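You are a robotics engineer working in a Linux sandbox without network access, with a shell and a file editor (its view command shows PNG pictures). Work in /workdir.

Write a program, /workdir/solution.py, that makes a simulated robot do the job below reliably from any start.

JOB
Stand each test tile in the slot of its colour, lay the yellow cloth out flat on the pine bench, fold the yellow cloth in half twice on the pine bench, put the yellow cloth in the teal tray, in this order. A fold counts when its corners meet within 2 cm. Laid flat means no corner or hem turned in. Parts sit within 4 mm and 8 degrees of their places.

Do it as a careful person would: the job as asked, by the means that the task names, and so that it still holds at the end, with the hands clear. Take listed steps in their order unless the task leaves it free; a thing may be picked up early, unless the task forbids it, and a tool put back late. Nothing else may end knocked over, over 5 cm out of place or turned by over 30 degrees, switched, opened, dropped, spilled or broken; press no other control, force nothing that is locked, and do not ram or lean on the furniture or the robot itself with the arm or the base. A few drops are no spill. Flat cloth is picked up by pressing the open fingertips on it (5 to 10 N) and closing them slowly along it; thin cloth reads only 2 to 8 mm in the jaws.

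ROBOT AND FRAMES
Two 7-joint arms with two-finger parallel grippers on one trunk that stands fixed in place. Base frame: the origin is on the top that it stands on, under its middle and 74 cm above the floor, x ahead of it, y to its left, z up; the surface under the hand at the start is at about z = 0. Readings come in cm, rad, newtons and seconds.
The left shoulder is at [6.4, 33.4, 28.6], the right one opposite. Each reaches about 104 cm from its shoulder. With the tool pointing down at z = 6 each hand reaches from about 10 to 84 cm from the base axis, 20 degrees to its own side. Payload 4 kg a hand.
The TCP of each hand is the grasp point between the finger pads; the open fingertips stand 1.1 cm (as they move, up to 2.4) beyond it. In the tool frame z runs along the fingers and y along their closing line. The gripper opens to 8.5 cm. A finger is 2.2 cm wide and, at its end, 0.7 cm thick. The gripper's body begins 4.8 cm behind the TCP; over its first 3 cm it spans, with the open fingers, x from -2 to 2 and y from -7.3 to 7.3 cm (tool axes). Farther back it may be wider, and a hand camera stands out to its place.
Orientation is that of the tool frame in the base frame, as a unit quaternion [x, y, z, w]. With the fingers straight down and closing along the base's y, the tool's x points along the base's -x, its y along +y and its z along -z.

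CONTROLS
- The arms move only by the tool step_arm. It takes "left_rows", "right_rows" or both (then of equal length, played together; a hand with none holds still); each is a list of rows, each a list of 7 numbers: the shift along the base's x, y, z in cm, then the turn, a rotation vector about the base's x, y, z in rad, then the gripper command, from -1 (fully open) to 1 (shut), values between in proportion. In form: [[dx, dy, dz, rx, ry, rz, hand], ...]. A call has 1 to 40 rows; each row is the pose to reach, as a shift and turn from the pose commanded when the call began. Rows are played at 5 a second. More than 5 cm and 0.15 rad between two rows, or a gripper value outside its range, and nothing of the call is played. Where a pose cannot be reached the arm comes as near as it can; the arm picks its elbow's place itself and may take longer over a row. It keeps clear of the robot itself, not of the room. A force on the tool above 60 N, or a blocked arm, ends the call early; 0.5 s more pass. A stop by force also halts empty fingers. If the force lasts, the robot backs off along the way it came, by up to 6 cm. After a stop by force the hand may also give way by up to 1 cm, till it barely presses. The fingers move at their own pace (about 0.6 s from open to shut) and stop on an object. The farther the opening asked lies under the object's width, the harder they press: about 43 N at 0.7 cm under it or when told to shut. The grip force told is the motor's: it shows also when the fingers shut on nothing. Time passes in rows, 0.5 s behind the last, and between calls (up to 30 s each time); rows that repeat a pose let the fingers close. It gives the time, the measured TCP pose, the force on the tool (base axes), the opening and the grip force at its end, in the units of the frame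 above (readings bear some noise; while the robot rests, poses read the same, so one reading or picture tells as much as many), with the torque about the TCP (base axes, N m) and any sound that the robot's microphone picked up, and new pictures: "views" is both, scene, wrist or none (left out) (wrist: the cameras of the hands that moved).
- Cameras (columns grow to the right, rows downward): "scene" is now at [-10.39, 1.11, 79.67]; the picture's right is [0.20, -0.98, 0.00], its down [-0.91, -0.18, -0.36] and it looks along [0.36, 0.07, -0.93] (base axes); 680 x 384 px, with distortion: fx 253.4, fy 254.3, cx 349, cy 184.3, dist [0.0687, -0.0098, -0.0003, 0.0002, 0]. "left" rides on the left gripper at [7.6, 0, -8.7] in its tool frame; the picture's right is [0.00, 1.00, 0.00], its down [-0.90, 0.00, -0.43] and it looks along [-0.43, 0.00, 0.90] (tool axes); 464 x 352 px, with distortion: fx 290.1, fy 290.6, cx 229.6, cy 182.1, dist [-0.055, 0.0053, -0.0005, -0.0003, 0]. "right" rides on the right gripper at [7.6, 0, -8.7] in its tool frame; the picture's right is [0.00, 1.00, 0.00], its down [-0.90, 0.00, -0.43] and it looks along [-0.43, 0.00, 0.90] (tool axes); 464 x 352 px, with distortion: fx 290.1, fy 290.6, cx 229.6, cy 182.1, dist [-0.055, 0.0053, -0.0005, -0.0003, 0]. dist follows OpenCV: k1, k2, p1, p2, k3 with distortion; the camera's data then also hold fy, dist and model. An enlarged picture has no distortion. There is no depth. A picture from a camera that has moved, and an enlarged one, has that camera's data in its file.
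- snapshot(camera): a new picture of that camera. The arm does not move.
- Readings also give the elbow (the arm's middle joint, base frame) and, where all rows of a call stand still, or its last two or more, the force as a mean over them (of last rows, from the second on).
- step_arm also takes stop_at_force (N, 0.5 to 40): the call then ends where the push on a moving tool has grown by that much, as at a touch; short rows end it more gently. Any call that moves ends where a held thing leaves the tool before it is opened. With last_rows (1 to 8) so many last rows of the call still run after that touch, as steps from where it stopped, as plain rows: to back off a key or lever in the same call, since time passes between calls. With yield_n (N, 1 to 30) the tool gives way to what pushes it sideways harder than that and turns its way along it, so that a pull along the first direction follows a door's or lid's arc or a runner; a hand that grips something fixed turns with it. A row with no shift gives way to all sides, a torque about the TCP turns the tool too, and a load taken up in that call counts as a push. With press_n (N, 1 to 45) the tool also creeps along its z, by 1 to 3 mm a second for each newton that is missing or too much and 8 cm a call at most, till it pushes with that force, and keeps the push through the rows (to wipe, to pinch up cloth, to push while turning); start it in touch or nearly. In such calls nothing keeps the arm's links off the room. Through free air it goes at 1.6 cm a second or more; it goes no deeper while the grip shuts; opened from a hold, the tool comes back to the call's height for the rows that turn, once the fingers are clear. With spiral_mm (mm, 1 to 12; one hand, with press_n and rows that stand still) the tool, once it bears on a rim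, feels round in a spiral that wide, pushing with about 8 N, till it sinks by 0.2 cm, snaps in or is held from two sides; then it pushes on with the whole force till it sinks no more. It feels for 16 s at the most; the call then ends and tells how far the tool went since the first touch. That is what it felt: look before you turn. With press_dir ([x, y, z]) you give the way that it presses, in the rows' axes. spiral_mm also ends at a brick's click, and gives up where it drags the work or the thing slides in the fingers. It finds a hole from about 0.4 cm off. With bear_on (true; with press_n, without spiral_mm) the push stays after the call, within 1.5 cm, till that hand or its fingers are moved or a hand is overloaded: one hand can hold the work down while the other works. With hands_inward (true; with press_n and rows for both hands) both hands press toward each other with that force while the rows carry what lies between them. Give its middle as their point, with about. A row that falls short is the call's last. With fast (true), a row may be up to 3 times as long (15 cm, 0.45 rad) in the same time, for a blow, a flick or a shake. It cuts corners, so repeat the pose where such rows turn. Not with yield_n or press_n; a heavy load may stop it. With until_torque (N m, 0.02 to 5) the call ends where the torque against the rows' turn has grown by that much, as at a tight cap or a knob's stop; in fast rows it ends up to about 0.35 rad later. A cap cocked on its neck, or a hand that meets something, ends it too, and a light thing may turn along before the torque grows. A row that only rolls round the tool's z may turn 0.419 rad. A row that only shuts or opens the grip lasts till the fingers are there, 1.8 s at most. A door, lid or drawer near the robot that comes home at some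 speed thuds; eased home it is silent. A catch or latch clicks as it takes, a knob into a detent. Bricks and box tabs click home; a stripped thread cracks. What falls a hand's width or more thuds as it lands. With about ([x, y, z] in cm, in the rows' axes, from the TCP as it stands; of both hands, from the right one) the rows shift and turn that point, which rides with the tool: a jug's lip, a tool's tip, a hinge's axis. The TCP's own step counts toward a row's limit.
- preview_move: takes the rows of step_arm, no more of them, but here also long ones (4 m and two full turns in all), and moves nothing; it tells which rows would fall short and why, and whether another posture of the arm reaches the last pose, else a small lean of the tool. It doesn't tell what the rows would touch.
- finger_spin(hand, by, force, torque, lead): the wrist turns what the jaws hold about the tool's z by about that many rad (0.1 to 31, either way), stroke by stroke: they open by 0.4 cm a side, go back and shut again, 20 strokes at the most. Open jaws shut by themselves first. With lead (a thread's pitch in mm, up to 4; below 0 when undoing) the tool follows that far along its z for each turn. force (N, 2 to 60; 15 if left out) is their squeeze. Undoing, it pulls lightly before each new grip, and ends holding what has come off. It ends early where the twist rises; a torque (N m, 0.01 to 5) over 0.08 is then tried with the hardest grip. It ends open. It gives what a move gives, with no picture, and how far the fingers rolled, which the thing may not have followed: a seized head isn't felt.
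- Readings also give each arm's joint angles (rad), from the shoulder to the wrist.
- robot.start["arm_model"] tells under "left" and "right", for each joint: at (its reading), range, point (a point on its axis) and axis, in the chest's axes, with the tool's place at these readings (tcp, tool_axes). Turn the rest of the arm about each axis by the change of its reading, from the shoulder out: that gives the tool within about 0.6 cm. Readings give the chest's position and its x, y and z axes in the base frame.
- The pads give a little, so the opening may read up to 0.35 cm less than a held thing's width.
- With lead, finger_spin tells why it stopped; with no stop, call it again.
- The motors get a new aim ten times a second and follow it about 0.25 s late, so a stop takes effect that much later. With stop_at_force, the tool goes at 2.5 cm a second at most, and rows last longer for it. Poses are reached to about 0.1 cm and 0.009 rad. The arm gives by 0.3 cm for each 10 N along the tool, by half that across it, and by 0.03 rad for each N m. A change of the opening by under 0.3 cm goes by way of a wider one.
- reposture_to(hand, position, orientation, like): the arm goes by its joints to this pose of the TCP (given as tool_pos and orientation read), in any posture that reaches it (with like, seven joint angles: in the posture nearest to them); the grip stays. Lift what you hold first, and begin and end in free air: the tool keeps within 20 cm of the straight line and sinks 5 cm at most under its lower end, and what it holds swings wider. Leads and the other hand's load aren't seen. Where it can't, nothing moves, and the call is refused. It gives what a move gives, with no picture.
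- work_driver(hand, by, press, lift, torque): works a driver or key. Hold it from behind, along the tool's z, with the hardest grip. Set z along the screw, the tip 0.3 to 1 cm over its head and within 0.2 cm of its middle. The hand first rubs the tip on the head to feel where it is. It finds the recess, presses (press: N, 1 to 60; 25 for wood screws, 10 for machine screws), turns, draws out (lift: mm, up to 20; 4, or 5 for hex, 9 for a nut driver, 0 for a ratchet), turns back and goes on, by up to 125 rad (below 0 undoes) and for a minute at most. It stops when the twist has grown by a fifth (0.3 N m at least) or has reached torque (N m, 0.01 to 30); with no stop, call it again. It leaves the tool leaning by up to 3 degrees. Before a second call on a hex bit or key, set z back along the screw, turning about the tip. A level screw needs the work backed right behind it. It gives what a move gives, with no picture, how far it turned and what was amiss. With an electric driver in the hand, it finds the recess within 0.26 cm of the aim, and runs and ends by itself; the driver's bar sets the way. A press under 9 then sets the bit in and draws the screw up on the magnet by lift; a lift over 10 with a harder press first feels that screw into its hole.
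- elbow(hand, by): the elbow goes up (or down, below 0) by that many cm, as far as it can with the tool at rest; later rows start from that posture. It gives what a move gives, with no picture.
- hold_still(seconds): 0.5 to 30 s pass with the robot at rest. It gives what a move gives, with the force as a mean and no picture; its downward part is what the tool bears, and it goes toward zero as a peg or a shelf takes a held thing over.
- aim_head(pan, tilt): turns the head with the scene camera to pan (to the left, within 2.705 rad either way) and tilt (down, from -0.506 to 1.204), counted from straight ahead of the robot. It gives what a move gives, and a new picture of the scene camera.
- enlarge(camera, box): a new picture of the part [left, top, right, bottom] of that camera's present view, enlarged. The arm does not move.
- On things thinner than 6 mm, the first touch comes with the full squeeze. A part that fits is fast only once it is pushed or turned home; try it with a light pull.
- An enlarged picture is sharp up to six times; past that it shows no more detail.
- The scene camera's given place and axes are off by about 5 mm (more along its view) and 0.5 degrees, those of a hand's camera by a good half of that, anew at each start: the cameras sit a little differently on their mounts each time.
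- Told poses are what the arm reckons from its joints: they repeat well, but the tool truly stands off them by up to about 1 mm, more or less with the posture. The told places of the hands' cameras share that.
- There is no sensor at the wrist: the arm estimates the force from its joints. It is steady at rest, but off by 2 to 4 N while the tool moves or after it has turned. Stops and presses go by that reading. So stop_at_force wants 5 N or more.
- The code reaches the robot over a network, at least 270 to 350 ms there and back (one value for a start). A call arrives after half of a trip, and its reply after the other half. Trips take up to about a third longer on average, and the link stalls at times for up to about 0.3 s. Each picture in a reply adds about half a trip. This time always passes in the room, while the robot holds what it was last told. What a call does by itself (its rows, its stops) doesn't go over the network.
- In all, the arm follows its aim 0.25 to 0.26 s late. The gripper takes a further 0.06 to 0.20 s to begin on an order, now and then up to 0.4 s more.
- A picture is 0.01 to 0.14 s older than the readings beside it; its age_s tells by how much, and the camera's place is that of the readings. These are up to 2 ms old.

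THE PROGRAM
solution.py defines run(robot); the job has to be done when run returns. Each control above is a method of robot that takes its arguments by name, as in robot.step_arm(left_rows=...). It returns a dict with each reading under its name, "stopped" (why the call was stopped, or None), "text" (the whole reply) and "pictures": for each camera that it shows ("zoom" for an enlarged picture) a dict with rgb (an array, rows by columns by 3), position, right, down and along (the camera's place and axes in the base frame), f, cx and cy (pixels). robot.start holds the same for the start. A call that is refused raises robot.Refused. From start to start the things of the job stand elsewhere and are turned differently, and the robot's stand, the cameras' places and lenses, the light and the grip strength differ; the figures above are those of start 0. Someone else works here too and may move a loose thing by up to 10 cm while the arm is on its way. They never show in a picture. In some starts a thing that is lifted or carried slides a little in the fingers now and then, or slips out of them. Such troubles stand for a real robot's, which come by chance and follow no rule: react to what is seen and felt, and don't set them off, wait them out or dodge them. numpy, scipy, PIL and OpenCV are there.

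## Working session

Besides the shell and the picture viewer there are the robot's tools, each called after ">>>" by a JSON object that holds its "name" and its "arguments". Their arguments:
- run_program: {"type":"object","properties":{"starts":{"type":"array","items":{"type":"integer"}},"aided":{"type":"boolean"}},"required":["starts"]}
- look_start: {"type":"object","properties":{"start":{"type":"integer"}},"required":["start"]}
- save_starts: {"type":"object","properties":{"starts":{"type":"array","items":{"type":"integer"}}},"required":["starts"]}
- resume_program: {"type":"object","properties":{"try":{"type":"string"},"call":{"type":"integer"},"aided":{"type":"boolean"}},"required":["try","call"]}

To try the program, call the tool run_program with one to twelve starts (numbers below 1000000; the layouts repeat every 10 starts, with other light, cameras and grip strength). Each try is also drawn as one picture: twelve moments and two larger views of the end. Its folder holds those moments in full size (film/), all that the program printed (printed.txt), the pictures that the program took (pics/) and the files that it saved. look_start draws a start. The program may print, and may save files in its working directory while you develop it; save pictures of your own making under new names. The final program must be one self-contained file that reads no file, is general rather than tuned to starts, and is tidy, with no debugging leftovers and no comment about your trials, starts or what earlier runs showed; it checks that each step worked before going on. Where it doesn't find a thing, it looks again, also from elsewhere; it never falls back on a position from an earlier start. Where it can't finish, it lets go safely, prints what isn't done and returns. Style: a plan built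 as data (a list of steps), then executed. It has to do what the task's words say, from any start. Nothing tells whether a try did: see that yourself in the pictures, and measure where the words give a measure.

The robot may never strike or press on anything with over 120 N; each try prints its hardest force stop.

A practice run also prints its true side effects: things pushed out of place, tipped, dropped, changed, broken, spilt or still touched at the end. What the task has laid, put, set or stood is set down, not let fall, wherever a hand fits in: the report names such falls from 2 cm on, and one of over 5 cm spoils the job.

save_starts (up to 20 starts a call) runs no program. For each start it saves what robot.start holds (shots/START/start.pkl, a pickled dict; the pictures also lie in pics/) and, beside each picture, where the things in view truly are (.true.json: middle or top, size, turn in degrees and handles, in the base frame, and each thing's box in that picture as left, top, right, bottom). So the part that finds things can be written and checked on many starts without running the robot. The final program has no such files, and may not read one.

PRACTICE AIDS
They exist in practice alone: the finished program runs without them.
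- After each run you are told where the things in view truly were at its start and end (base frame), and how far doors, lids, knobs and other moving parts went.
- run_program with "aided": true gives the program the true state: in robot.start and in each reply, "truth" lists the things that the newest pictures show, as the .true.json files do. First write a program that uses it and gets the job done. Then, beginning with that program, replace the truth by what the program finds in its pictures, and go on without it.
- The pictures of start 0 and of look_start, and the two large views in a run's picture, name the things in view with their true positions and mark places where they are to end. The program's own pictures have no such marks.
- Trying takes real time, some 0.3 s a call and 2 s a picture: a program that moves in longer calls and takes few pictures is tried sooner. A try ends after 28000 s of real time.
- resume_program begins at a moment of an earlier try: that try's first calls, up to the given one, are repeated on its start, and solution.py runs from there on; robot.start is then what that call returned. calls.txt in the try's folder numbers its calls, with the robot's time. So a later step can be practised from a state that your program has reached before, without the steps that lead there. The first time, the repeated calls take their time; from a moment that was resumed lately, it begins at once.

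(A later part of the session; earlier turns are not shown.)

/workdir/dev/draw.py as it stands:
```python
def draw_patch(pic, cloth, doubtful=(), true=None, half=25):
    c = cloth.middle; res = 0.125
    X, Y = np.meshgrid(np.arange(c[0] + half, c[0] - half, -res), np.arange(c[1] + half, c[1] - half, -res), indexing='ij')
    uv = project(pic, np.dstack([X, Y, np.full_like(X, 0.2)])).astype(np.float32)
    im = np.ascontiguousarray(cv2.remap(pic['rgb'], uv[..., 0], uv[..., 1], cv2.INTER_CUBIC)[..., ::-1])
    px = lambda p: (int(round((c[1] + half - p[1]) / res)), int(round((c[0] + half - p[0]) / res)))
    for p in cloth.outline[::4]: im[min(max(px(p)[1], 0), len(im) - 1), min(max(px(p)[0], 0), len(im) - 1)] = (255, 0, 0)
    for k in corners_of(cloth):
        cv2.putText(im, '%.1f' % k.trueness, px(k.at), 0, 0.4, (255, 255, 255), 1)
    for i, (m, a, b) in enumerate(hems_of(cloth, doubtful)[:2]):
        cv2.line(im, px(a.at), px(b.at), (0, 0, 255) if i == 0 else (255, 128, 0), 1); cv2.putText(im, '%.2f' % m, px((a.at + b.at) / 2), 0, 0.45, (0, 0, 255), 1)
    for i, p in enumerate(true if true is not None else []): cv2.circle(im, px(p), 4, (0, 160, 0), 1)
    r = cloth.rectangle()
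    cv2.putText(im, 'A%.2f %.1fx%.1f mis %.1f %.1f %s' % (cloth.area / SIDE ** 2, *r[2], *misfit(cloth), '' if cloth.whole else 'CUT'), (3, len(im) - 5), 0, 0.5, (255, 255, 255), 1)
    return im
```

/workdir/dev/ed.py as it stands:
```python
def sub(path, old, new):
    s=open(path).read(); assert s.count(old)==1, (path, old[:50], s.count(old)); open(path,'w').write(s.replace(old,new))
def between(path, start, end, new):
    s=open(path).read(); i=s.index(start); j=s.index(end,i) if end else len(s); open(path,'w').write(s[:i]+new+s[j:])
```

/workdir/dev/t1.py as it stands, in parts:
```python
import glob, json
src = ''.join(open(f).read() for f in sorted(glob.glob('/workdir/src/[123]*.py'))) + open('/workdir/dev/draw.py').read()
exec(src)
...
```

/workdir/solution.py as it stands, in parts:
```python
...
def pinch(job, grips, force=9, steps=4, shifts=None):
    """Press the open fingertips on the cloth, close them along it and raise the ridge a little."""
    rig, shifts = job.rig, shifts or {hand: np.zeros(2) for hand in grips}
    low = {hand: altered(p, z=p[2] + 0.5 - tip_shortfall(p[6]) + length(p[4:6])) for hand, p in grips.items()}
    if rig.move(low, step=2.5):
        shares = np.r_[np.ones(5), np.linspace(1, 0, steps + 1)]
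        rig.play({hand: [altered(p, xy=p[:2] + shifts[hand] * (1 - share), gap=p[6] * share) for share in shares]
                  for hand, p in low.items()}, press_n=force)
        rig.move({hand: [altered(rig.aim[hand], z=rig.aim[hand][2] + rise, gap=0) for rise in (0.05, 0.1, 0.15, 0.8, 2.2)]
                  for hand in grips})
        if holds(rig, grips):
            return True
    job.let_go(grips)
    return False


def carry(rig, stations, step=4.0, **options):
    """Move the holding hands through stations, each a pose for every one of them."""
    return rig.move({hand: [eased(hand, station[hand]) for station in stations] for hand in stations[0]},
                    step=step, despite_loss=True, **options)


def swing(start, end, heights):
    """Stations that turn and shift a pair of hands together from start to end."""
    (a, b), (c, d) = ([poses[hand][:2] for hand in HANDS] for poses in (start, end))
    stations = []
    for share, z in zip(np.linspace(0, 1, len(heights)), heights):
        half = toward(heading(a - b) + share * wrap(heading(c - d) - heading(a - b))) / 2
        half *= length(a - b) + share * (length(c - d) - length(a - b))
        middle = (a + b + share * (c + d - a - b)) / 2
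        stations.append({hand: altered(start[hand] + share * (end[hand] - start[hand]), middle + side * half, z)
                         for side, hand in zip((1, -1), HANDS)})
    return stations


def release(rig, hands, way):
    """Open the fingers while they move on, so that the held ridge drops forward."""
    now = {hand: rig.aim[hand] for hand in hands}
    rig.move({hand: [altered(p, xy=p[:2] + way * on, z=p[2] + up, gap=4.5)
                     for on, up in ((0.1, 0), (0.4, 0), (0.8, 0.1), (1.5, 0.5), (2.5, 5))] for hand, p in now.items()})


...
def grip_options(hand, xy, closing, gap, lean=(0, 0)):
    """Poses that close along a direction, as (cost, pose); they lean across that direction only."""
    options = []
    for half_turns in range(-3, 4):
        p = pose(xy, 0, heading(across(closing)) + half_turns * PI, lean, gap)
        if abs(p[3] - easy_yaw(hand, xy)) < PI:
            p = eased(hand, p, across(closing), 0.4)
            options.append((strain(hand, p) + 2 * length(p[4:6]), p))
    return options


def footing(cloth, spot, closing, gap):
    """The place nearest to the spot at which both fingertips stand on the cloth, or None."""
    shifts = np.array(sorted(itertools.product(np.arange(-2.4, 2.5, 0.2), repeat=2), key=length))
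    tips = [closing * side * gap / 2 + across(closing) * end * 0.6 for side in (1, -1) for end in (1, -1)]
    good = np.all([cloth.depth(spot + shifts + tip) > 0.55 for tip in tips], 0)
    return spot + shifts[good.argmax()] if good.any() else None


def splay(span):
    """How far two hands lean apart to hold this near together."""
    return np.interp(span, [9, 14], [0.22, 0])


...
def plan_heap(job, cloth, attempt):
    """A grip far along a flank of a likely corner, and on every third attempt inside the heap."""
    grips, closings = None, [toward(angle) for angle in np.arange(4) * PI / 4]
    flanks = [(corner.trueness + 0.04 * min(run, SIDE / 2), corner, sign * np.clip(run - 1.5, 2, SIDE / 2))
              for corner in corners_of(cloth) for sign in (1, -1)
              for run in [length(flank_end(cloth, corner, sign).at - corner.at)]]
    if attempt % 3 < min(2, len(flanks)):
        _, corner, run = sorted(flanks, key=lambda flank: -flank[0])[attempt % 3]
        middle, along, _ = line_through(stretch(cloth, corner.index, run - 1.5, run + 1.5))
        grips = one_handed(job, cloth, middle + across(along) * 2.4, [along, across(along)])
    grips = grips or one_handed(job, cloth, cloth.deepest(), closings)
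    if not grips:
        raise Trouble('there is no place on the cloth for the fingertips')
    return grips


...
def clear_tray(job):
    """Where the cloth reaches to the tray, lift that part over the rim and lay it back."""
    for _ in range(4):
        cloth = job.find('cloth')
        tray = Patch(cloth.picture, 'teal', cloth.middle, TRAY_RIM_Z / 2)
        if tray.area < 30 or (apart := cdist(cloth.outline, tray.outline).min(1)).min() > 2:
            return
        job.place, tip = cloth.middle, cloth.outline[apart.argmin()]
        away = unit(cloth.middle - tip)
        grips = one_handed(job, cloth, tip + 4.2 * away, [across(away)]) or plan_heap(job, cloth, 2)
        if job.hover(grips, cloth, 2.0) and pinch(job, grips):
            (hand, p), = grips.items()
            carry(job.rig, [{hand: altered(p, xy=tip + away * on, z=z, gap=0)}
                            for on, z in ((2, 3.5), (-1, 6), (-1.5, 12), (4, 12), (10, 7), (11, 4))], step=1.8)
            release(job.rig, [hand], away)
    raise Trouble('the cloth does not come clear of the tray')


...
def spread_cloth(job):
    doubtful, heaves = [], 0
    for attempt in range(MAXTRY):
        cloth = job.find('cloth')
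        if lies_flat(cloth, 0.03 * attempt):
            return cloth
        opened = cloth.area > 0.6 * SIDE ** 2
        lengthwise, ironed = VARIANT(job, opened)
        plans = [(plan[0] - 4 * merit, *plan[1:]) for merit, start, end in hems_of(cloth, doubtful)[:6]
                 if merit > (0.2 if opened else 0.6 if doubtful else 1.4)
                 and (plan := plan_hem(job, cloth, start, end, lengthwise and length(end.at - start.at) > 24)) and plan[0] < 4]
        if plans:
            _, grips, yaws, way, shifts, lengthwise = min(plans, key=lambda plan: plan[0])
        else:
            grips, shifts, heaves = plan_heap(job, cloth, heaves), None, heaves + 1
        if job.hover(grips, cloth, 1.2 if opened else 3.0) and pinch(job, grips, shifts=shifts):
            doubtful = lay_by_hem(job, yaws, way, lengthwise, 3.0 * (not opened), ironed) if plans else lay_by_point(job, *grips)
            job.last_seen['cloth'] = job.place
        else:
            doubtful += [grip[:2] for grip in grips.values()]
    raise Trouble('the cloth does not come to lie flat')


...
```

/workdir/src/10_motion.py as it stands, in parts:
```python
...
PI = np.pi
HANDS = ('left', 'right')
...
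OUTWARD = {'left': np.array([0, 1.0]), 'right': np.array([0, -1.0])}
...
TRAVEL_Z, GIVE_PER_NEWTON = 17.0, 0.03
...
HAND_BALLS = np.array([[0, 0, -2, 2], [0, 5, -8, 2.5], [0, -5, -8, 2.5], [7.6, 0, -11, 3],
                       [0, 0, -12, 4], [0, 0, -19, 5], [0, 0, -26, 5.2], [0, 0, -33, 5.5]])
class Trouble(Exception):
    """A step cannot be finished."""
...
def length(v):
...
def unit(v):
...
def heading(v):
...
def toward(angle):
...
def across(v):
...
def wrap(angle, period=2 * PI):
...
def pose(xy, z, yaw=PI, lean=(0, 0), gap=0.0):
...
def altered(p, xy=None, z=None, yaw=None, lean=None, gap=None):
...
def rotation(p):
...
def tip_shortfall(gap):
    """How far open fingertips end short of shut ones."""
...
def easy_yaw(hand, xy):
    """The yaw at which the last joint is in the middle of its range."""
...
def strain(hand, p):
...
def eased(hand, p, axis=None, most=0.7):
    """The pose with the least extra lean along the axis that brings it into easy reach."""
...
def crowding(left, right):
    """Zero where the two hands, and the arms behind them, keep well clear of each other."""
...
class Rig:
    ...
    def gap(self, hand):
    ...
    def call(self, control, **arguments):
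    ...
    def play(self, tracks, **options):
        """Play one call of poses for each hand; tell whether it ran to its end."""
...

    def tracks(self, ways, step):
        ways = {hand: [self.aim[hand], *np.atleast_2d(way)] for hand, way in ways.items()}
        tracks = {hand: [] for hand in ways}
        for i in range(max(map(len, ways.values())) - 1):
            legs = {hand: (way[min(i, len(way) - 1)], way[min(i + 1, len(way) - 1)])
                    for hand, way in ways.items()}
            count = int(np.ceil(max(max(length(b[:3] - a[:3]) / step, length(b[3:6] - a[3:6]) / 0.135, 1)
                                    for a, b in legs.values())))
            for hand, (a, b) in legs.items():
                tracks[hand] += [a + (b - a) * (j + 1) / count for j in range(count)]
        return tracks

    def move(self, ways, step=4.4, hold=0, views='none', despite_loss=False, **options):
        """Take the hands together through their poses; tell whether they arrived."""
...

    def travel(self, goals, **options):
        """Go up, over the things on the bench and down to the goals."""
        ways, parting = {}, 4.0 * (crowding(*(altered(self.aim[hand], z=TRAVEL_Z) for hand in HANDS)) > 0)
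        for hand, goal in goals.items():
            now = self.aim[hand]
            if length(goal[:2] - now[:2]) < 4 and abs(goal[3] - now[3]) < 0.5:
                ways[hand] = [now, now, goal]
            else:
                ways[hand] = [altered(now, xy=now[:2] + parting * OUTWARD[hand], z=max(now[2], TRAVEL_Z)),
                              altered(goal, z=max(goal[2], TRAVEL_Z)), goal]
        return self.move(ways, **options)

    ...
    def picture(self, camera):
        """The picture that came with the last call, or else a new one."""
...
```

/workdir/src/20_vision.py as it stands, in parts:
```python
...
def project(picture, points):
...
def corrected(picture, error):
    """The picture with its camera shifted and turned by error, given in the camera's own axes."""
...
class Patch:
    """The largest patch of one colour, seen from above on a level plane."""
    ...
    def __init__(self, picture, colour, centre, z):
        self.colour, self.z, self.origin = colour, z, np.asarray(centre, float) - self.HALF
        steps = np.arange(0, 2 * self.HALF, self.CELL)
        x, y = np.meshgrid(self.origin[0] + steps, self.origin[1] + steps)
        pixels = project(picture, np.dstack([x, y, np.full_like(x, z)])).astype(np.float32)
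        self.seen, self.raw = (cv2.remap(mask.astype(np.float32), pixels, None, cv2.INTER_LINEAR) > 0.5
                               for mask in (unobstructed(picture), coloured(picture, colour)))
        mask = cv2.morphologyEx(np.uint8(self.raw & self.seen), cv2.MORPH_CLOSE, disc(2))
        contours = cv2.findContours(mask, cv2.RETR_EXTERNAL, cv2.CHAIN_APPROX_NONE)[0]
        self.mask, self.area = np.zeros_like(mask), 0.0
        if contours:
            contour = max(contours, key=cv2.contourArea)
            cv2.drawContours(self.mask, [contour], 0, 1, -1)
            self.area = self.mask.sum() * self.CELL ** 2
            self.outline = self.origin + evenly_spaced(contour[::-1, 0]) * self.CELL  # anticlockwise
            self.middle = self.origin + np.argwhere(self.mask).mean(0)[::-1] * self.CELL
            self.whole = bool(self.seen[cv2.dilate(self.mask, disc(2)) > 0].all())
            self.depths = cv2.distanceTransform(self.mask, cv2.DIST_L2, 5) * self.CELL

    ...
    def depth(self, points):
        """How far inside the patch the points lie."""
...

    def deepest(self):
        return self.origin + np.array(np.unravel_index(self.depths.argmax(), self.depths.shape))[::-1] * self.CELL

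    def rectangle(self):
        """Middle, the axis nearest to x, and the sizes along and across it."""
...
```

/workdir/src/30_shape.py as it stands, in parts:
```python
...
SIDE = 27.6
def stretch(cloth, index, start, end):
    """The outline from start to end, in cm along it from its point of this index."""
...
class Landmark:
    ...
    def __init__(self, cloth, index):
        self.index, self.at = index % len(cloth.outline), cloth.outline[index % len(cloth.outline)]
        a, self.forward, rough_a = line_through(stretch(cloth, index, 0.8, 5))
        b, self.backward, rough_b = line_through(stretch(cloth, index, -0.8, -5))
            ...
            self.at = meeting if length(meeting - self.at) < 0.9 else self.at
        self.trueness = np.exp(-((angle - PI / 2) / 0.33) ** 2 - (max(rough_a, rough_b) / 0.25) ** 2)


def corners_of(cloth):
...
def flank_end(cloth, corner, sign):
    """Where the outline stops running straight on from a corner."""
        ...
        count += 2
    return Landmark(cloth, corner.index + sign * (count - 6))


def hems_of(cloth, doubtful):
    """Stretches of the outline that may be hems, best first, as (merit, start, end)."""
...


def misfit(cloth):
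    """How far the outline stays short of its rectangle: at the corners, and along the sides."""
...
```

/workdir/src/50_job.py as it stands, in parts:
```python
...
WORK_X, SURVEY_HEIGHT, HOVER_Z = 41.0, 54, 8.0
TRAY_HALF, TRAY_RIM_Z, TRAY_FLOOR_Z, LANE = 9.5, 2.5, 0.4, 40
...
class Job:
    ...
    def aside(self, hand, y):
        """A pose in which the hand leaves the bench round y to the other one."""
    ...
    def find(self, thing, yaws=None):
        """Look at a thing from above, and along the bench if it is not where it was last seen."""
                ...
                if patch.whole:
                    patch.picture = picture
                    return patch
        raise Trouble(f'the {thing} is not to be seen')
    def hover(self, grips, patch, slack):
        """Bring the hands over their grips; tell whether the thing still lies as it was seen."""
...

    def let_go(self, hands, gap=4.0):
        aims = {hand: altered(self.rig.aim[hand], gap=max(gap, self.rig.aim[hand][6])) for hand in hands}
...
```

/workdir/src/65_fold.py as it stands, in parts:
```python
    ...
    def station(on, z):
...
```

```bash
cd /workdir && grep -h "other arm" runs/018_start0/log.txt | head -2 | cut -c1-400; grep -h -E "^41 -11 24 (60|-30)" runs/018_start0/log.txt | cut -c1-400; python3 - <<'E'
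import json
for t in json.load(open('/workdir/shots/0/pics/000_scene.true.json'))['things']:
    if t['name'] in('curing leaflet','blue work shorts'): print({k:v for k,v in t.items() if k!='box'})
E
cp -r src tmp/src_017
python3 - <<'E'
exec(open('/workdir/dev/ed.py').read())
M='/workdir/src/10_motion.py'
sub(M,"    def tracks(self, ways, step):","    def tracks(self, ways, step, turn=0.135):")
sub(M,"length(b[3:6] - a[3:6]) / 0.135, 1)","length(b[3:6] - a[3:6]) / turn, 1)")
sub(M,"    def travel(self, goals, **options):",'''    def reaches(self, ways):
        """Whether the arms could follow these poses without falling short or meeting."""
        rows = {hand + '_rows': self.rows(hand, track[:40]) for hand, track in self.tracks(ways, 25, 0.9).items()}
        try:
            return 'short' not in self.call('preview_move', **rows)['text']
        except self.robot.Refused:
            return False

    def travel(self, goals, **options):''')
V='/workdir/src/20_vision.py'
sub(V,"        self.colour, self.z, self.origin = colour, z, np.asarray(centre, float) - self.HALF","        self.picture, self.colour, self.z, self.origin = picture, colour, z, np.asarray(centre, float) - self.HALF")
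sub(V,"    def deepest(self):",'''    def unevenness(self, points):
        """How much the lightness varies among the points; ridges and flaps show in it."""
        pixels = project(self.picture, np.c_[points, np.full(len(points), self.z)])
        return float(map_coordinates(self.picture['tints'][..., 2], pixels.T[::-1], order=1, mode='nearest').std())

    def deepest(self):''')
sub('/workdir/src/50_job.py',"                    patch.picture = picture\n","")
S='/workdir/src/30_shape.py'
sub(S,"""        self.trueness = np.exp(-((angle - PI / 2) / 0.33) ** 2 - (max(rough_a, rough_b) / 0.25) ** 2)
""","""        inside = [self.at + u * self.forward + v * self.backward
                  for u, v in itertools.product(np.arange(0.7, 5, 0.5), repeat=2) if u + v < 6.5]
        square = np.exp(-((angle - PI / 2) / 0.33) ** 2 - (max(rough_a, rough_b) / 0.25) ** 2)
        smooth = np.exp(-(cloth.unevenness(inside) / 0.07) ** 2)
        self.trueness = max(square * (0.55 + 0.45 * smooth), np.interp(angle, [1.1, 2.0], [0.4, 0]))
""")
sub(S,"corner.index + sign * (count - 6))","corner.index + sign * (count - 10))")
between(S,"def hems_of(","def misfit(",'''def straightness(cloth, start, end):
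    """Near one where the outline runs straight from start to end, else near zero."""
    run = (end.index - start.index) % len(cloth.outline) * cloth.CELL
    inward = (stretch(cloth, start.index, 0, run) - start.at) @ across(unit(end.at - start.at))
    return np.exp(-(inward.min() / 2) ** 2 - (inward.max() / 3) ** 2)


def pairs_of(cloth, doubtful):
    """Pairs of places to hold, best first, as (merit, straightness, one, other); a whole hem is best."""
    corners = corners_of(cloth)
    pairs = list(itertools.combinations(corners, 2))
    pairs += [(corner, flank_end(cloth, corner, sign)) for corner in corners for sign in (1, -1)]
    rated = []
    for a, b in pairs:
        span, trueness = length(b.at - a.at), np.sort([a.trueness, b.trueness])
        if span > 14:
            straight = max(straightness(cloth, a, b), straightness(cloth, b, a))
            hem = straight * np.interp(span, [14, 22, 26, SIDE + 0.8, SIDE + 2], [0.3, 0.55, 1, 1, 0])
            merit = trueness @ [0.6, 1] + hem * (0.3 + trueness[1]) + 0.5 * min(span, 24) / 24
            merit -= 0.25 * sum(length(end.at - spot) < 6 for spot in doubtful for end in (a, b))
            rated.append((merit, straight, a, b))
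    return sorted(rated, key=lambda pair: -pair[0])


''')
E
cat > src/60_cloth.py <<'E'
# ---------------------------------------------------------------- spreading the cloth

PINCH_GAP, RELEASE_Z, HEAP_X = 4.0, 2.5, 25.0
LAY_X = {1: (18.0, 50.5), -1: (55.0, 23.0)}


def holds(rig, hands):
    return all(rig.gap(hand) > 0.1 for hand in hands)


def pinch(job, grips, force=9, steps=4, shifts=None):
    """Press the open fingertips on the cloth, close them along it and raise the ridge a little."""
    rig, shifts = job.rig, shifts or {hand: np.zeros(2) for hand in grips}
    low = {hand: altered(p, z=p[2] + 0.5 - tip_shortfall(p[6]) + length(p[4:6])) for hand, p in grips.items()}
    if rig.move(low, step=2.5):
        shares = np.r_[np.ones(5), np.linspace(1, 0, steps + 1)]
        rig.play({hand: [altered(p, xy=p[:2] + shifts[hand] * (1 - share), gap=p[6] * share) for share in shares]
                  for hand, p in low.items()}, press_n=force)
        rig.move({hand: [altered(rig.aim[hand], z=rig.aim[hand][2] + rise, gap=0) for rise in (0.05, 0.1, 0.15, 0.8, 2.2)]
                  for hand in grips})
        if holds(rig, grips):
            return True
    job.let_go(grips)
    return False


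def ways_through(stations):
    return {hand: [eased(hand, station[hand]) for station in stations] for hand in stations[0]}


def carry(rig, stations, step=4.0, **options):
    """Move the holding hands through stations, each a pose for every one of them."""
    return rig.move(ways_through(stations), step=step, despite_loss=True, **options)


def swing(start, end, heights):
    """Stations that turn and shift a pair of hands together from start to end."""
    (a, b), (c, d) = ([poses[hand][:2] for hand in HANDS] for poses in (start, end))
    stations = []
    for share, z in zip(np.linspace(0, 1, len(heights)), heights):
        half = toward(heading(a - b) + share * wrap(heading(c - d) - heading(a - b))) / 2
        half *= length(a - b) + share * (length(c - d) - length(a - b))
        middle = (a + b + share * (c + d - a - b)) / 2
        stations.append({hand: altered(start[hand] + share * (end[hand] - start[hand]), middle + side * half, z)
                         for side, hand in zip((1, -1), HANDS)})
    return stations


def release(rig, hands, way):
    """Open the fingers while they move on, so that the held ridge drops forward."""
    now = {hand: rig.aim[hand] for hand in hands}
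    rig.move({hand: [altered(p, xy=p[:2] + way * on, z=p[2] + up, gap=4.5)
                     for on, up in ((0.1, 0), (0.4, 0), (0.8, 0.1), (1.5, 0.5), (2.5, 5))] for hand, p in now.items()})


def grip_options(hand, xy, closing, gap, lean=(0, 0)):
    """Poses that close along a direction, as (cost, pose); they lean across that direction only."""
    options, side = [], across(closing)
    for half_turns in range(-3, 4):
        p = pose(xy, 0, heading(side) + half_turns * PI, side * (side @ lean), gap)
        if abs(p[3] - easy_yaw(hand, xy)) < PI:
            p = eased(hand, p, side, 0.4)
            options.append((strain(hand, p) + 2 * length(p[4:6]), p))
    return options


def footing(cloth, spot, closing):
    """The place nearest to the spot at which both fingertips stand on the cloth, or None."""
    places = spot + np.mgrid[-6:6:0.2, -6:6:0.2].reshape(2, -1).T
    tips = [closing * side * PINCH_GAP / 2 + across(closing) * end * 0.8 for side in (1, -1) for end in (1, -1)]
    places = places[np.all([cloth.depth(places + tip) > 0.85 for tip in tips], 0)]
    return places[np.linalg.norm(places - spot, axis=1).argmin()] if len(places) else None


def grips_near(job, cloth, hand, spot, closings, lean=(0, 0)):
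    """Grips of a hand near a spot of the cloth, as (cost, pose)."""
    return [(cost + 0.5 * length(place - spot) + 0.3 * job.overhang(p) + 0.15 * abs(p[3] - job.rig.aim[hand][3]), p)
            for closing in closings if (place := footing(cloth, spot, closing)) is not None
            for cost, p in grip_options(hand, place, closing, PINCH_GAP, lean)]


def splay(span):
    """How far two hands lean apart to hold this near together."""
    return np.interp(span, [9, 14], [0.22, 0])


class Hold:
    """A grip of both hands on the cloth, and the way along x in which they lay it out."""

    def __init__(self, job, cloth, grips, taut):
        left, right = (grips[hand][:2] for hand in HANDS)
        self.grips, self.taut, self.line, self.span = grips, taut, unit(left - right), length(left - right)
        self.turn, self.y = wrap(PI / 2 - heading(self.line)), job.place[1]
        self.way = 1 if (cloth.middle - right) @ across(self.line) > -1.5 else -1
        self.hang = SIDE if taut and self.span > 21 else SIDE + 4.5

    def shifts(self):
        """How the hands move while they close, so that they do not pull against each other."""
        return {hand: -side * self.line * abs(across(toward(self.grips[hand][3])) @ self.line) * PINCH_GAP / 2
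                for side, hand in zip((1, -1), HANDS)}

    def laying(self, span):
        """The stations from the cloth hanging to its lying on the bench."""
        return [{hand: pose([np.interp(share, [0, 1], LAY_X[self.way]), self.y] + OUTWARD[hand] * span / 2, z,
                            grip[3] + self.turn, [self.way * lean, 0] + OUTWARD[hand] * splay(span))
                 for hand, grip in self.grips.items()}
                for share, z, lean in ((0, self.hang, 0.45), (0.45, self.hang / 2 + 1, 0.35),
                                       (0.9, RELEASE_Z + 0.5, 0.05), (1, RELEASE_Z, 0))]

    def lifting(self, held, span):
        return swing(held, self.laying(span)[0], (9, 18, self.hang - 4, self.hang))

    def feasible(self, rig):
        above = [{hand: altered(p, z=max(p[2], TRAVEL_Z)) for hand, p in poses.items()} for poses in (rig.aim, self.grips)]
        rest = ways_through(self.lifting(self.grips, self.span) + self.laying(self.span)[1:])
        return rig.reaches({hand: [above[0][hand], above[1][hand], altered(self.grips[hand], z=1), *rest[hand]] for hand in HANDS})


def holds_at(job, cloth, marks, taut):
    """The holds at two landmarks that suit the arms, easiest first."""
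    found = []
    for left, right in (marks, marks[::-1]):
        line, span = unit(left.at - right.at), length(left.at - right.at) - 4
        turn = wrap(PI / 2 - heading(line))
        if abs(turn) > 2:
            continue
        choices = []
        for side, hand, mark in zip((1, -1), HANDS, (left, right)):
            closings = [mark.forward, mark.backward] + [line, across(line)] * (mark.trueness < 0.6)
            choices.append([])
            for cost, p in grips_near(job, cloth, hand, mark.at, closings, side * line * splay(span)):
                end = pose(job.place + OUTWARD[hand] * (span if taut else SIDE + 4) / 2, RELEASE_Z, p[3] + turn)
                cost += strain(hand, eased(hand, end)) + 0.3 * job.overhang(end) + LENGTHWISE * abs(across(toward(p[3])) @ line)
                choices[-1].append((cost, p))
        for (left_cost, left_grip), (right_cost, right_grip) in itertools.product(*choices):
            hold = Hold(job, cloth, {'left': left_grip, 'right': right_grip}, taut)
            cost = left_cost + right_cost + 0.5 * abs(turn)
            if cost < 14:
                found.append((cost + crowding(left_grip, right_grip) + crowding(*hold.laying(hold.span)[-1].values()), hold))
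    return [hold for cost, hold in sorted(found, key=lambda hold: hold[0]) if cost < 14]


def plan_hold(job, cloth, doubtful):
    """The most promising hold that the arms can reach, or None."""
    for merit, straight, *marks in pairs_of(cloth, doubtful)[:8]:
        for hold in holds_at(job, cloth, marks, straight > 0.6)[:2] if merit > 0.8 else []:
            if hold.feasible(job.rig):
                return hold
    return None


def lay_by_hold(rig, hold):
    """Lift the cloth, draw it taut between the hands and lay it down by dragging it along x."""
    held = {hand: rig.aim[hand] for hand in HANDS}
    span = length(held['left'][:2] - held['right'][:2])
    if carry(rig, hold.lifting(held, span)) and not hold.taut and holds(rig, HANDS):
        span = max(span, SIDE + 5)
        if not carry(rig, hold.laying(span)[:1], step=0.3, stop_at_force=6):
            span = abs(rig.aim['left'][1] - rig.aim['right'][1]) - 0.8
    carry(rig, hold.laying(span), step=2.6)
    release(rig, HANDS, np.array([hold.way, 0]))


def plan_point(job, cloth, spot, closings):
    """The easiest grip of the right hand near a spot, or else in the middle of the cloth."""
    options = (grips_near(job, cloth, 'right', spot, closings)
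               or grips_near(job, cloth, 'right', cloth.deepest(), [toward(angle) for angle in np.arange(4) * PI / 4]))
    if not options:
        raise Trouble('there is no place on the cloth for the fingertips')
    return {'right': min(options, key=lambda option: option[0] + 0.5 * abs(option[1][3] - PI))[1]}


def lay_by_point(job, y):
    """Let the cloth hang from the right hand and drag it out along y, so that a corner trails."""
    rig, held = job.rig, job.rig.aim['right']
    stations = [{'right': pose((HEAP_X, y + on), z, held[3], (0.4 * lean, -lean))}
                for on, z, lean in ((10, 32, 0.3), (23, 38, 0.45), (3, 19, 0.3), (-13, RELEASE_Z + 0.5, 0), (-16, RELEASE_Z, 0))]
    rig.move({'left': job.aside('left', y + 15)})
    carry(rig, [{'right': altered(held, z=18)}] + stations[:2])
    carry(rig, stations[2:], step=2.8)
    release(rig, ['right'], np.array([0, -1]))
    job.last_seen['cloth'] = np.array([HEAP_X, y])


def clear_tray(job):
    """Where the cloth reaches to the tray, lift that part over the rim and lay the cloth aside."""
    for _ in range(5):
        cloth = job.find('cloth')
        tray = Patch(cloth.picture, 'teal', cloth.middle, TRAY_RIM_Z / 2)
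        if tray.area < 30 or (apart := cdist(cloth.outline, tray.outline).min(1)).min() > 2:
            return
        tip = cloth.outline[apart.argmin()]
        away = unit(cloth.middle - tip)
        grips = plan_point(job, cloth, tip + 4.2 * away, [across(away)])
        if job.hover(grips, cloth, 2.0) and pinch(job, grips):
            carry(job.rig, [{'right': altered(grips['right'], xy=tip + away * on, z=z, gap=0)}
                            for on, z in ((2, 3.5), (-1, 6), (-1.5, 12), (4, 14))], step=1.8)
            lay_by_point(job, cloth.middle[1] + 2)
    raise Trouble('the cloth does not come clear of the tray')


def tug(job, cloth, way):
    """Press on the two corners that face this way along x and draw the cloth smooth by them."""
    rig, (middle, axis, sizes) = job.rig, cloth.rectangle()
    inner = cloth.origin + np.argwhere(cloth.depths > 1.5)[:, ::-1] * cloth.CELL
    spots = {hand: inner[(inner @ (way * axis + side * across(axis))).argmax()] for side, hand in zip((1, -1), HANDS)}
    reach = np.clip(way * (WORK_X - 3 - middle[0]) + 3, 3, 8)
    tips, ends = {}, {}
    for side, hand in zip((1, -1), HANDS):
        end = middle + way * axis * (sizes[0] / 2 - 1.5 + reach) + side * across(axis) * (SIDE / 2 - 1.1)
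        tips[hand] = eased(hand, pose(spots[hand], 0, PI))
        ends[hand] = eased(hand, altered(tips[hand], xy=end))
    if job.hover(tips, cloth, 1.0) and rig.move({hand: altered(p, z=0.6 + length(p[4:6])) for hand, p in tips.items()}, step=2.5):
        shares = np.r_[np.zeros(5), np.linspace(0, 1, int(reach / 0.7) + 3), 1]
        rig.play({hand: [altered(p + share * (ends[hand] - p), z=rig.aim[hand][2]) for share in shares] for hand, p in tips.items()},
                 press_n=7, press_dir=[0, 0, -1])
    rig.move({hand: altered(rig.aim[hand], z=HOVER_Z) for hand in HANDS})


def lies_flat(cloth, slack=0.0):
    corner, side = misfit(cloth)
    return np.abs(cloth.rectangle()[2] - SIDE).max() < 0.7 + slack and corner < 1.1 + slack and side < 1.0 + slack


def spread_cloth(job):
    doubtful, tugs, areas = [], [], []
    for attempt in range(MAXTRY):
        cloth = job.find('cloth')
        if lies_flat(cloth, 0.02 * attempt):
            return cloth
        opened = cloth.area / SIDE ** 2
        if tugs and opened > 0.78:
            tug(job, cloth, tugs.pop(0))
            continue
        areas.append(opened)
        stuck = len(areas) > 4 and max(areas[-4:]) < min(0.6, areas[-5] + 0.03)
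        hold = None if stuck else plan_hold(job, cloth, doubtful)
        if hold:
            grips = hold.grips
        else:
            corner = max(corners_of(cloth), key=lambda mark: mark.trueness - sum(length(mark.at - spot) < 6 for spot in doubtful))
            grips, areas = plan_point(job, cloth, corner.at, [corner.forward, corner.backward]), []
        if not (job.hover(grips, cloth, 1.2 if opened > 0.6 else 3.0) and pinch(job, grips, shifts=hold and hold.shifts())):
            doubtful += [grip[:2] for grip in grips.values()]
            continue
        if hold:
            lay_by_hold(job.rig, hold)
            job.last_seen['cloth'], tugs = job.place + [4 * hold.way - 3, 0], [-hold.way, hold.way][::TUG_ORDER]
        else:
            lay_by_point(job, job.place[1])
        doubtful = [job.rig.aim[hand][:2] for hand in grips]
    raise Trouble('the cloth does not come to lie flat')


E
python3 - <<'E'
exec(open('/workdir/dev/ed.py').read())
sub('/workdir/src/50_job.py',"    def let_go(self, hands, gap=4.0):",'''    def overhang(self, p):
        """How far the low parts of a hand reach over the things to the left of the free lane."""
        if self.place is None:
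            return 0.0
        balls, radii = p[:3] + rotation(p).apply(HAND_BALLS[:, :3]), HAND_BALLS[:, 3]
        return (balls[:, 1] + radii - self.place[1] - LANE / 2)[balls[:, 2] - radii < 12].max(initial=0)

    def let_go(self, hands, gap=4.0):''')
sub('/workdir/dev/draw.py',"for i, (m, a, b) in enumerate(hems_of(cloth, doubtful)[:2]):","for i, (m, _, a, b) in enumerate(pairs_of(cloth, doubtful)[:2]):")
E
cat > dev/t8.py <<'E'
# top pairs on the collected looks
import glob, pickle, json, sys
exec(''.join(open(f).read() for f in sorted(glob.glob('/workdir/src/[123]*.py')))); exec(open('dev/draw.py').read())
def loadpic(path):
    p = json.load(open(path[:-4] + '.json')); p['rgb'] = cv2.imread(path)[..., ::-1].copy(); p['position'] = np.array(p['position']); p['gap'] = 8.5; return p
D=[d for d in pickle.load(open('tmp/looks.pkl','rb')) if d['name'].startswith(sys.argv[1]) and float(sys.argv[2])<d['open']<float(sys.argv[3])][:40]; ims=[]
for d in D:
    pic=corrected(loadpic(d['file']),d['err']); c=Patch(pic,'yellow',d['outline'].mean(0),0.2)
    ims.append(cv2.resize(draw_patch(pic,c,true=d['true'],half=19),(240,240),interpolation=cv2.INTER_AREA))
ims+=[np.zeros((240,240,3),np.uint8)]*(-len(ims)%8)
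cv2.imwrite('tmp/pairs.png',np.vstack([np.hstack(ims[i:i+8]) for i in range(0,len(ims),8)]))
E
python3 dev/t8.py 017 0.33 0.8
```

```text
41 -11 14 -30 left hand would fall short: row 1 (row 1: the arm would meet the other arm; short by 16.3 cm and 0.96 rad; another posture of the arm reaches the last pose)
right hand would fall short: row 1, 2 (row 1: the arm would meet the other arm; short by 13.2 cm and 1.082 rad; another posture of the arm reaches the last pose)
41 -11 24 -30 right hand would fall short: row 1, 2 (row 1: joint 6, 7 at its end (1 is at the shoulder); short by 1.2 cm and 0.087 rad; another posture of the arm reaches the last pose)
41 -11 24 60 left hand would fall short: row 1, 2 (row 1: joint 6, 7 at its end (1 is at the shoulder); short by 2.6 cm and 0.559 rad; another posture of the arm reaches the last pose)
{'name': 'curing leaflet', 'centre': [3.8, -61.2, 13.3], 'size': [42.0, 19.3, 26.5], 'yaw': 95.0, 'tilt': 0, 'foot_top_z': [0.0, 26.5]}
{'name': 'blue work shorts', 'centre': [40.1, 16.9, 3.4], 'corners': [[49.4, 9.5, 3.4], [43.9, 31.8, 0.2], [32.0, 29.3, 0.3], [34.6, 6.4, 0.1]], 'top_z': 11.5, 'own_corners': [[44.7, 15.9, 0.1], [43.8, 28.8, 0.1], [33.4, 28.7, 0.6], [30.8, 13.9, 0.2]], 'lies_open': 0.18, 'neck': [38.1, 24.5, 0.1]}
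```

View /workdir/tmp/pairs.png

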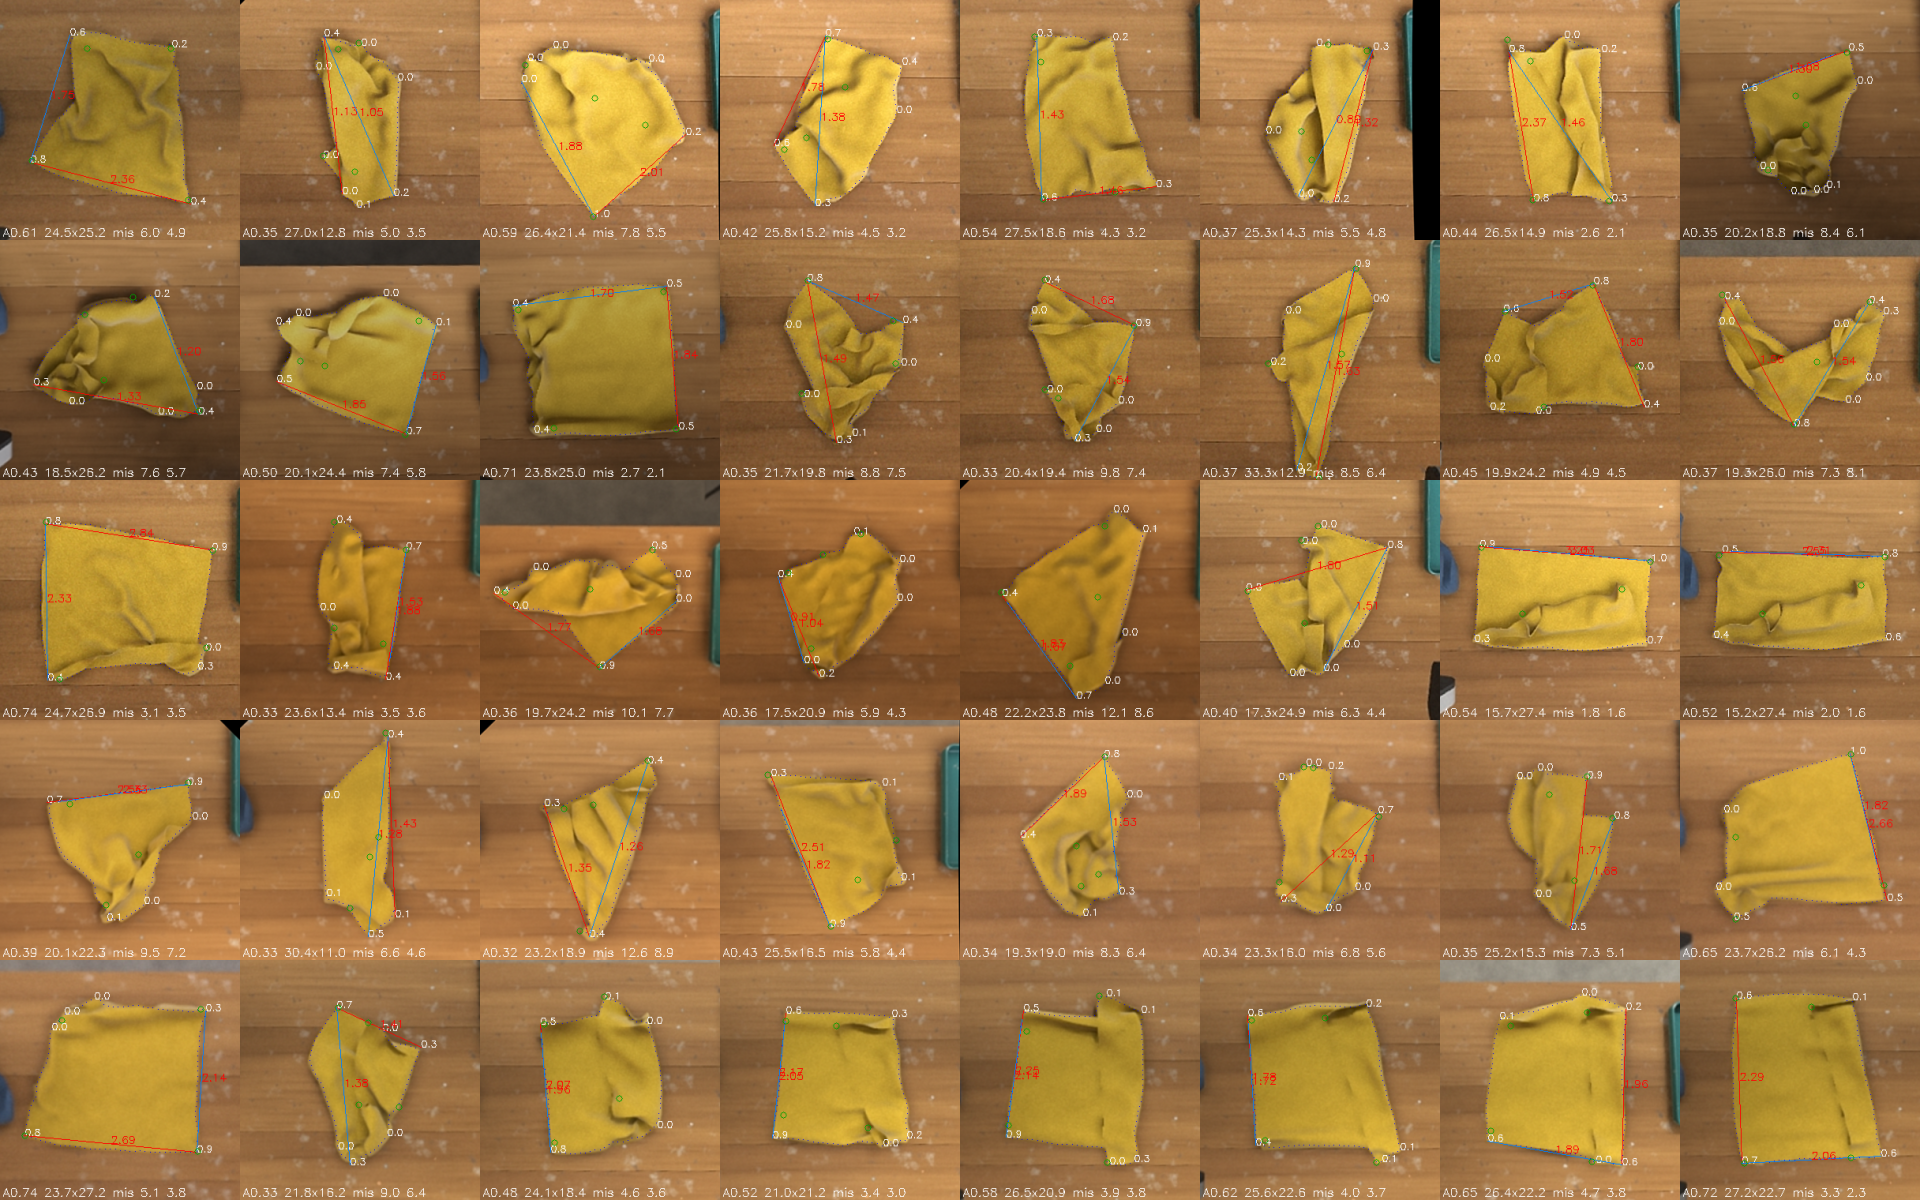

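```bash
cd /workdir && for n in 0 1 5 10; do echo "## $n"; cat runs/017_start$n/printed.txt | head -3 | cut -c1-100; sed -n '1,/== cloth 1 /p' runs/017_start$n/log.txt | grep -E "tile_in \('(cream|blue)|moved" | cut -c1-150 | uniq | head -16; done; cat dev/t2.py
```

```text
## 0
the blue tile is not to be seen
cloth: Trouble('the cloth does not come to lie flat')
      moved green test tile [38.0, -77.0, 3.9] -> [37.9, -77.1, 3.9] 98.0 1
      moved green test tile [37.9, -77.1, 3.9] -> [45.6, -62.6, 11.6] 99.0 0
   > rest_unmoved True (0.0s)
      moved green test tile [45.6, -62.6, 11.6] -> [45.6, -62.7, 7.3] 99.0 0
      moved green test tile [45.6, -62.7, 7.3] -> [45.6, -62.7, 5.1] 99.0 0
      moved red test tile [49.1, -75.3, 3.9] -> [49.0, -75.3, 3.9] 98.0 1
      moved red test tile [49.0, -75.3, 3.9] -> [41.1, -63.2, 11.7] 99.0 1
   > rest_unmoved True (0.0s)
      moved red test tile [41.1, -63.2, 11.7] -> [41.0, -63.3, 7.1] 99.0 1
      moved red test tile [41.0, -63.3, 7.1] -> [41.1, -63.4, 5.1] 99.0 0
   > tile_in ('cream', ([32.47, -77.98], 99.0, 6.9), [[32.5, -77.9, 3.9], 99.0, 0]) (0.3s)
   > tile_in ('cream', ([32.44, -77.87], 98.9, 6.9), [[32.5, -77.9, 3.9], 99.0, 0]) (0.4s)
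      moved cream test tile [32.5, -77.9, 3.9] -> [32.4, -77.9, 3.9] 99.0 1
      moved cream test tile [32.4, -77.9, 3.9] -> [36.5, -64.2, 11.8] 99.0 1
   > rest_unmoved True (0.0s)
      moved cream test tile [36.5, -64.2, 11.8] -> [36.5, -64.2, 7.4] 99.0 0
## 1
the cream tile does not go into its slot
cloth: Trouble('the cloth does not come to lie flat')
      moved green test tile [33.5, -90.0, 3.9] -> [44.4, -78.1, 11.8] 84.0 0
   > rest_unmoved True (0.0s)
      moved green test tile [44.4, -78.1, 11.8] -> [44.3, -78.1, 7.4] 84.0 0
      moved green test tile [44.3, -78.1, 7.4] -> [44.3, -78.1, 5.1] 84.0 0
      moved red test tile [44.7, -91.0, 3.9] -> [39.9, -77.6, 11.6] 84.0 0
   > rest_unmoved True (0.0s)
      moved red test tile [39.9, -77.6, 11.6] -> [39.8, -77.6, 7.3] 84.0 0
      moved red test tile [39.8, -77.6, 7.3] -> [39.9, -77.6, 5.1] 84.0 0
   > tile_in ('cream', ([27.77, -89.49], 84.5, 6.9), [[27.9, -89.4, 3.9], 85.0, 0]) (0.2s)
   > tile_in ('cream', None, [[27.9, -89.4, 3.9], 85.0, 0]) (0.4s)
   > tile_in ('cream', ([27.79, -89.47], 84.5, 6.9), [[27.9, -89.4, 3.9], 85.0, 0]) (0.3s)
   > tile_in ('cream', None, [[27.9, -89.4, 3.9], 85.0, 0]) (0.3s)
   > tile_in ('cream', ([27.78, -89.46], 84.3, 6.9), [[27.9, -89.4, 3.9], 85.0, 0]) (0.3s)
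   > tile_in ('cream', None, [[27.9, -89.4, 3.9], 85.0, 0]) (0.3s)
   > tile_in ('cream', ([27.8, -89.47], 84.3, 6.9), [[27.9, -89.4, 3.9], 85.0, 0]) (0.1s)
   > tile_in ('cream', None, [[27.9, -89.4, 3.9], 85.0, 0]) (0.2s)
## 5
the cream tile does not go into its slot
cloth: Trouble('the cloth does not come to lie flat')
      moved green test tile [33.7, -73.3, 3.9] -> [33.7, -73.2, 3.9] 60.0 1
      moved green test tile [33.7, -73.2, 3.9] -> [48.7, -66.9, 11.6] 60.0 1
   > rest_unmoved True (0.0s)
      moved green test tile [48.7, -66.9, 11.6] -> [48.7, -66.8, 7.3] 60.0 1
      moved green test tile [48.7, -66.8, 7.3] -> [48.7, -66.9, 5.1] 60.0 1
      moved green test tile [48.7, -66.9, 5.1] -> [48.7, -66.9, 5.1] 60.0 0
      moved red test tile [43.4, -78.9, 3.9] -> [44.7, -64.5, 11.5] 60.0 0
   > rest_unmoved True (0.0s)
      moved red test tile [44.7, -64.5, 11.5] -> [44.7, -64.4, 7.2] 60.0 0
      moved red test tile [44.7, -64.4, 7.2] -> [44.8, -64.5, 5.1] 60.0 0
   > tile_in ('cream', ([28.8, -70.41], 60.2, 6.9), [[28.9, -70.4, 3.9], 60.0, 0]) (1.1s)
   > tile_in ('cream', None, [[28.9, -70.4, 3.9], 60.0, 0]) (0.3s)
   > tile_in ('cream', ([28.79, -70.37], 60.7, 6.9), [[28.9, -70.4, 3.9], 60.0, 0]) (0.7s)
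   > tile_in ('cream', None, [[28.9, -70.4, 3.9], 60.0, 0]) (0.2s)
   > tile_in ('cream', ([28.8, -70.38], 61.3, 6.9), [[28.9, -70.4, 3.9], 60.0, 0]) (1.0s)
   > tile_in ('cream', None, [[28.9, -70.4, 3.9], 60.0, 0]) (0.3s)
## 10
the blue tile lies flat
cloth: Trouble('the cloth does not come to lie flat')
      moved green test tile [38.0, -77.0, 3.9] -> [38.2, -77.0, 3.9] 98.0 0
      moved green test tile [38.2, -77.0, 3.9] -> [45.6, -62.8, 11.9] 99.0 0
   > rest_unmoved True (0.0s)
      moved green test tile [45.6, -62.8, 11.9] -> [45.7, -62.8, 7.2] 98.0 1
      moved green test tile [45.7, -62.8, 7.2] -> [45.7, -62.8, 6.4] 98.0 1
      moved green test tile [45.7, -62.8, 6.4] -> [38.1, -77.1, 5.0] 98.0 0
      moved green test tile [38.1, -77.1, 5.0] -> [38.1, -77.1, 3.9] 98.0 0
      moved green test tile [38.1, -77.1, 3.9] -> [38.2, -77.1, 3.9] 97.0 1
      moved green test tile [38.2, -77.1, 3.9] -> [45.8, -62.9, 11.8] 98.0 1
   > rest_unmoved True (0.0s)
      moved green test tile [45.8, -62.9, 11.8] -> [45.8, -62.8, 7.4] 98.0 0
      moved green test tile [45.8, -62.8, 7.4] -> [45.7, -62.7, 5.1] 98.0 0
      moved red test tile [49.1, -75.3, 3.9] -> [41.2, -63.3, 11.5] 98.0 0
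   > rest_unmoved True (0.0s)
      moved red test tile [41.2, -63.3, 11.5] -> [41.2, -63.3, 7.2] 98.0 0
      moved red test tile [41.2, -63.3, 7.2] -> [41.2, -63.4, 5.1] 98.0 0
import glob, json, time, sys
src = ''.join(open(f).read() for f in sorted(glob.glob('/workdir/src/[1234]*.py')))
exec(src)
def loadpic(path, gap=8.5):
    p = json.load(open(path[:-4] + '.json')); p['rgb'] = cv2.imread(path)[..., ::-1].copy(); p['position'] = np.array(p['position']); p['gap'] = gap; return p
PAL = {'green': (0, 255, 0), 'red': (0, 0, 255), 'cream': (255, 255, 255), 'blue': (255, 0, 0)}
def masks(p):
    im = (p['rgb'][..., ::-1] * 0.5).astype(np.uint8)
    for c in PAL: im[coloured(p, c)] = PAL[c]
    return im
if __name__ == '__main__':
    P = [loadpic(f) for f in sorted(glob.glob('runs/003_start0/pics/00[1479]_right.png'))]
    views = []
    for p in P:
        r = rest_in(p)
        print(r and (r[0].middle.round(2), np.degrees(r[0].angle).round(1), r[0].order, len(r[1])))
        if r: r = rest_in(p, r[0].order if not views else order); order = r[0].order; views.append((p, r[1])); rest = r[0]
    err = camera_error(views, rest); print(err)
    ims = []
    for p in P:
        q = corrected(p, err); r = rest_in(q); print('rest', r and (r[0].middle.round(2), np.degrees(r[0].angle).round(1)))
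        im = p['rgb'][..., ::-1].copy()
        for c in TILE_COLOURS:
            t0 = time.time(); t = tile_in(q, c, rest, rest.middle, 32)
            if t: print('  ', c, t.middle.round(2), np.degrees(t.angle % PI).round(1), t.top, '%.2fs' % (time.time() - t0)); cv2.polylines(im, [t.silhouette(q).round().astype(np.int32)], True, (0, 255, 255), 1)
        ims.append(np.vstack([im, masks(p)]))
    cv2.imwrite('tmp/m.png', np.hstack(ims))
    t = tints(P[1]); 
    for n, (x, y) in dict(creamtop=(60, 80), creamside=(115, 70), board=(150, 120), board2=(110, 30), rest=(250, 95), creammark=(298, 117), redmark=(214, 178), redmark2=(302, 165), greenmark=(222, 219), bluemark=(194, 77), stain=(378, 180), floor=(230, 310)).items(): print(n, t[y, x].round(2))
```

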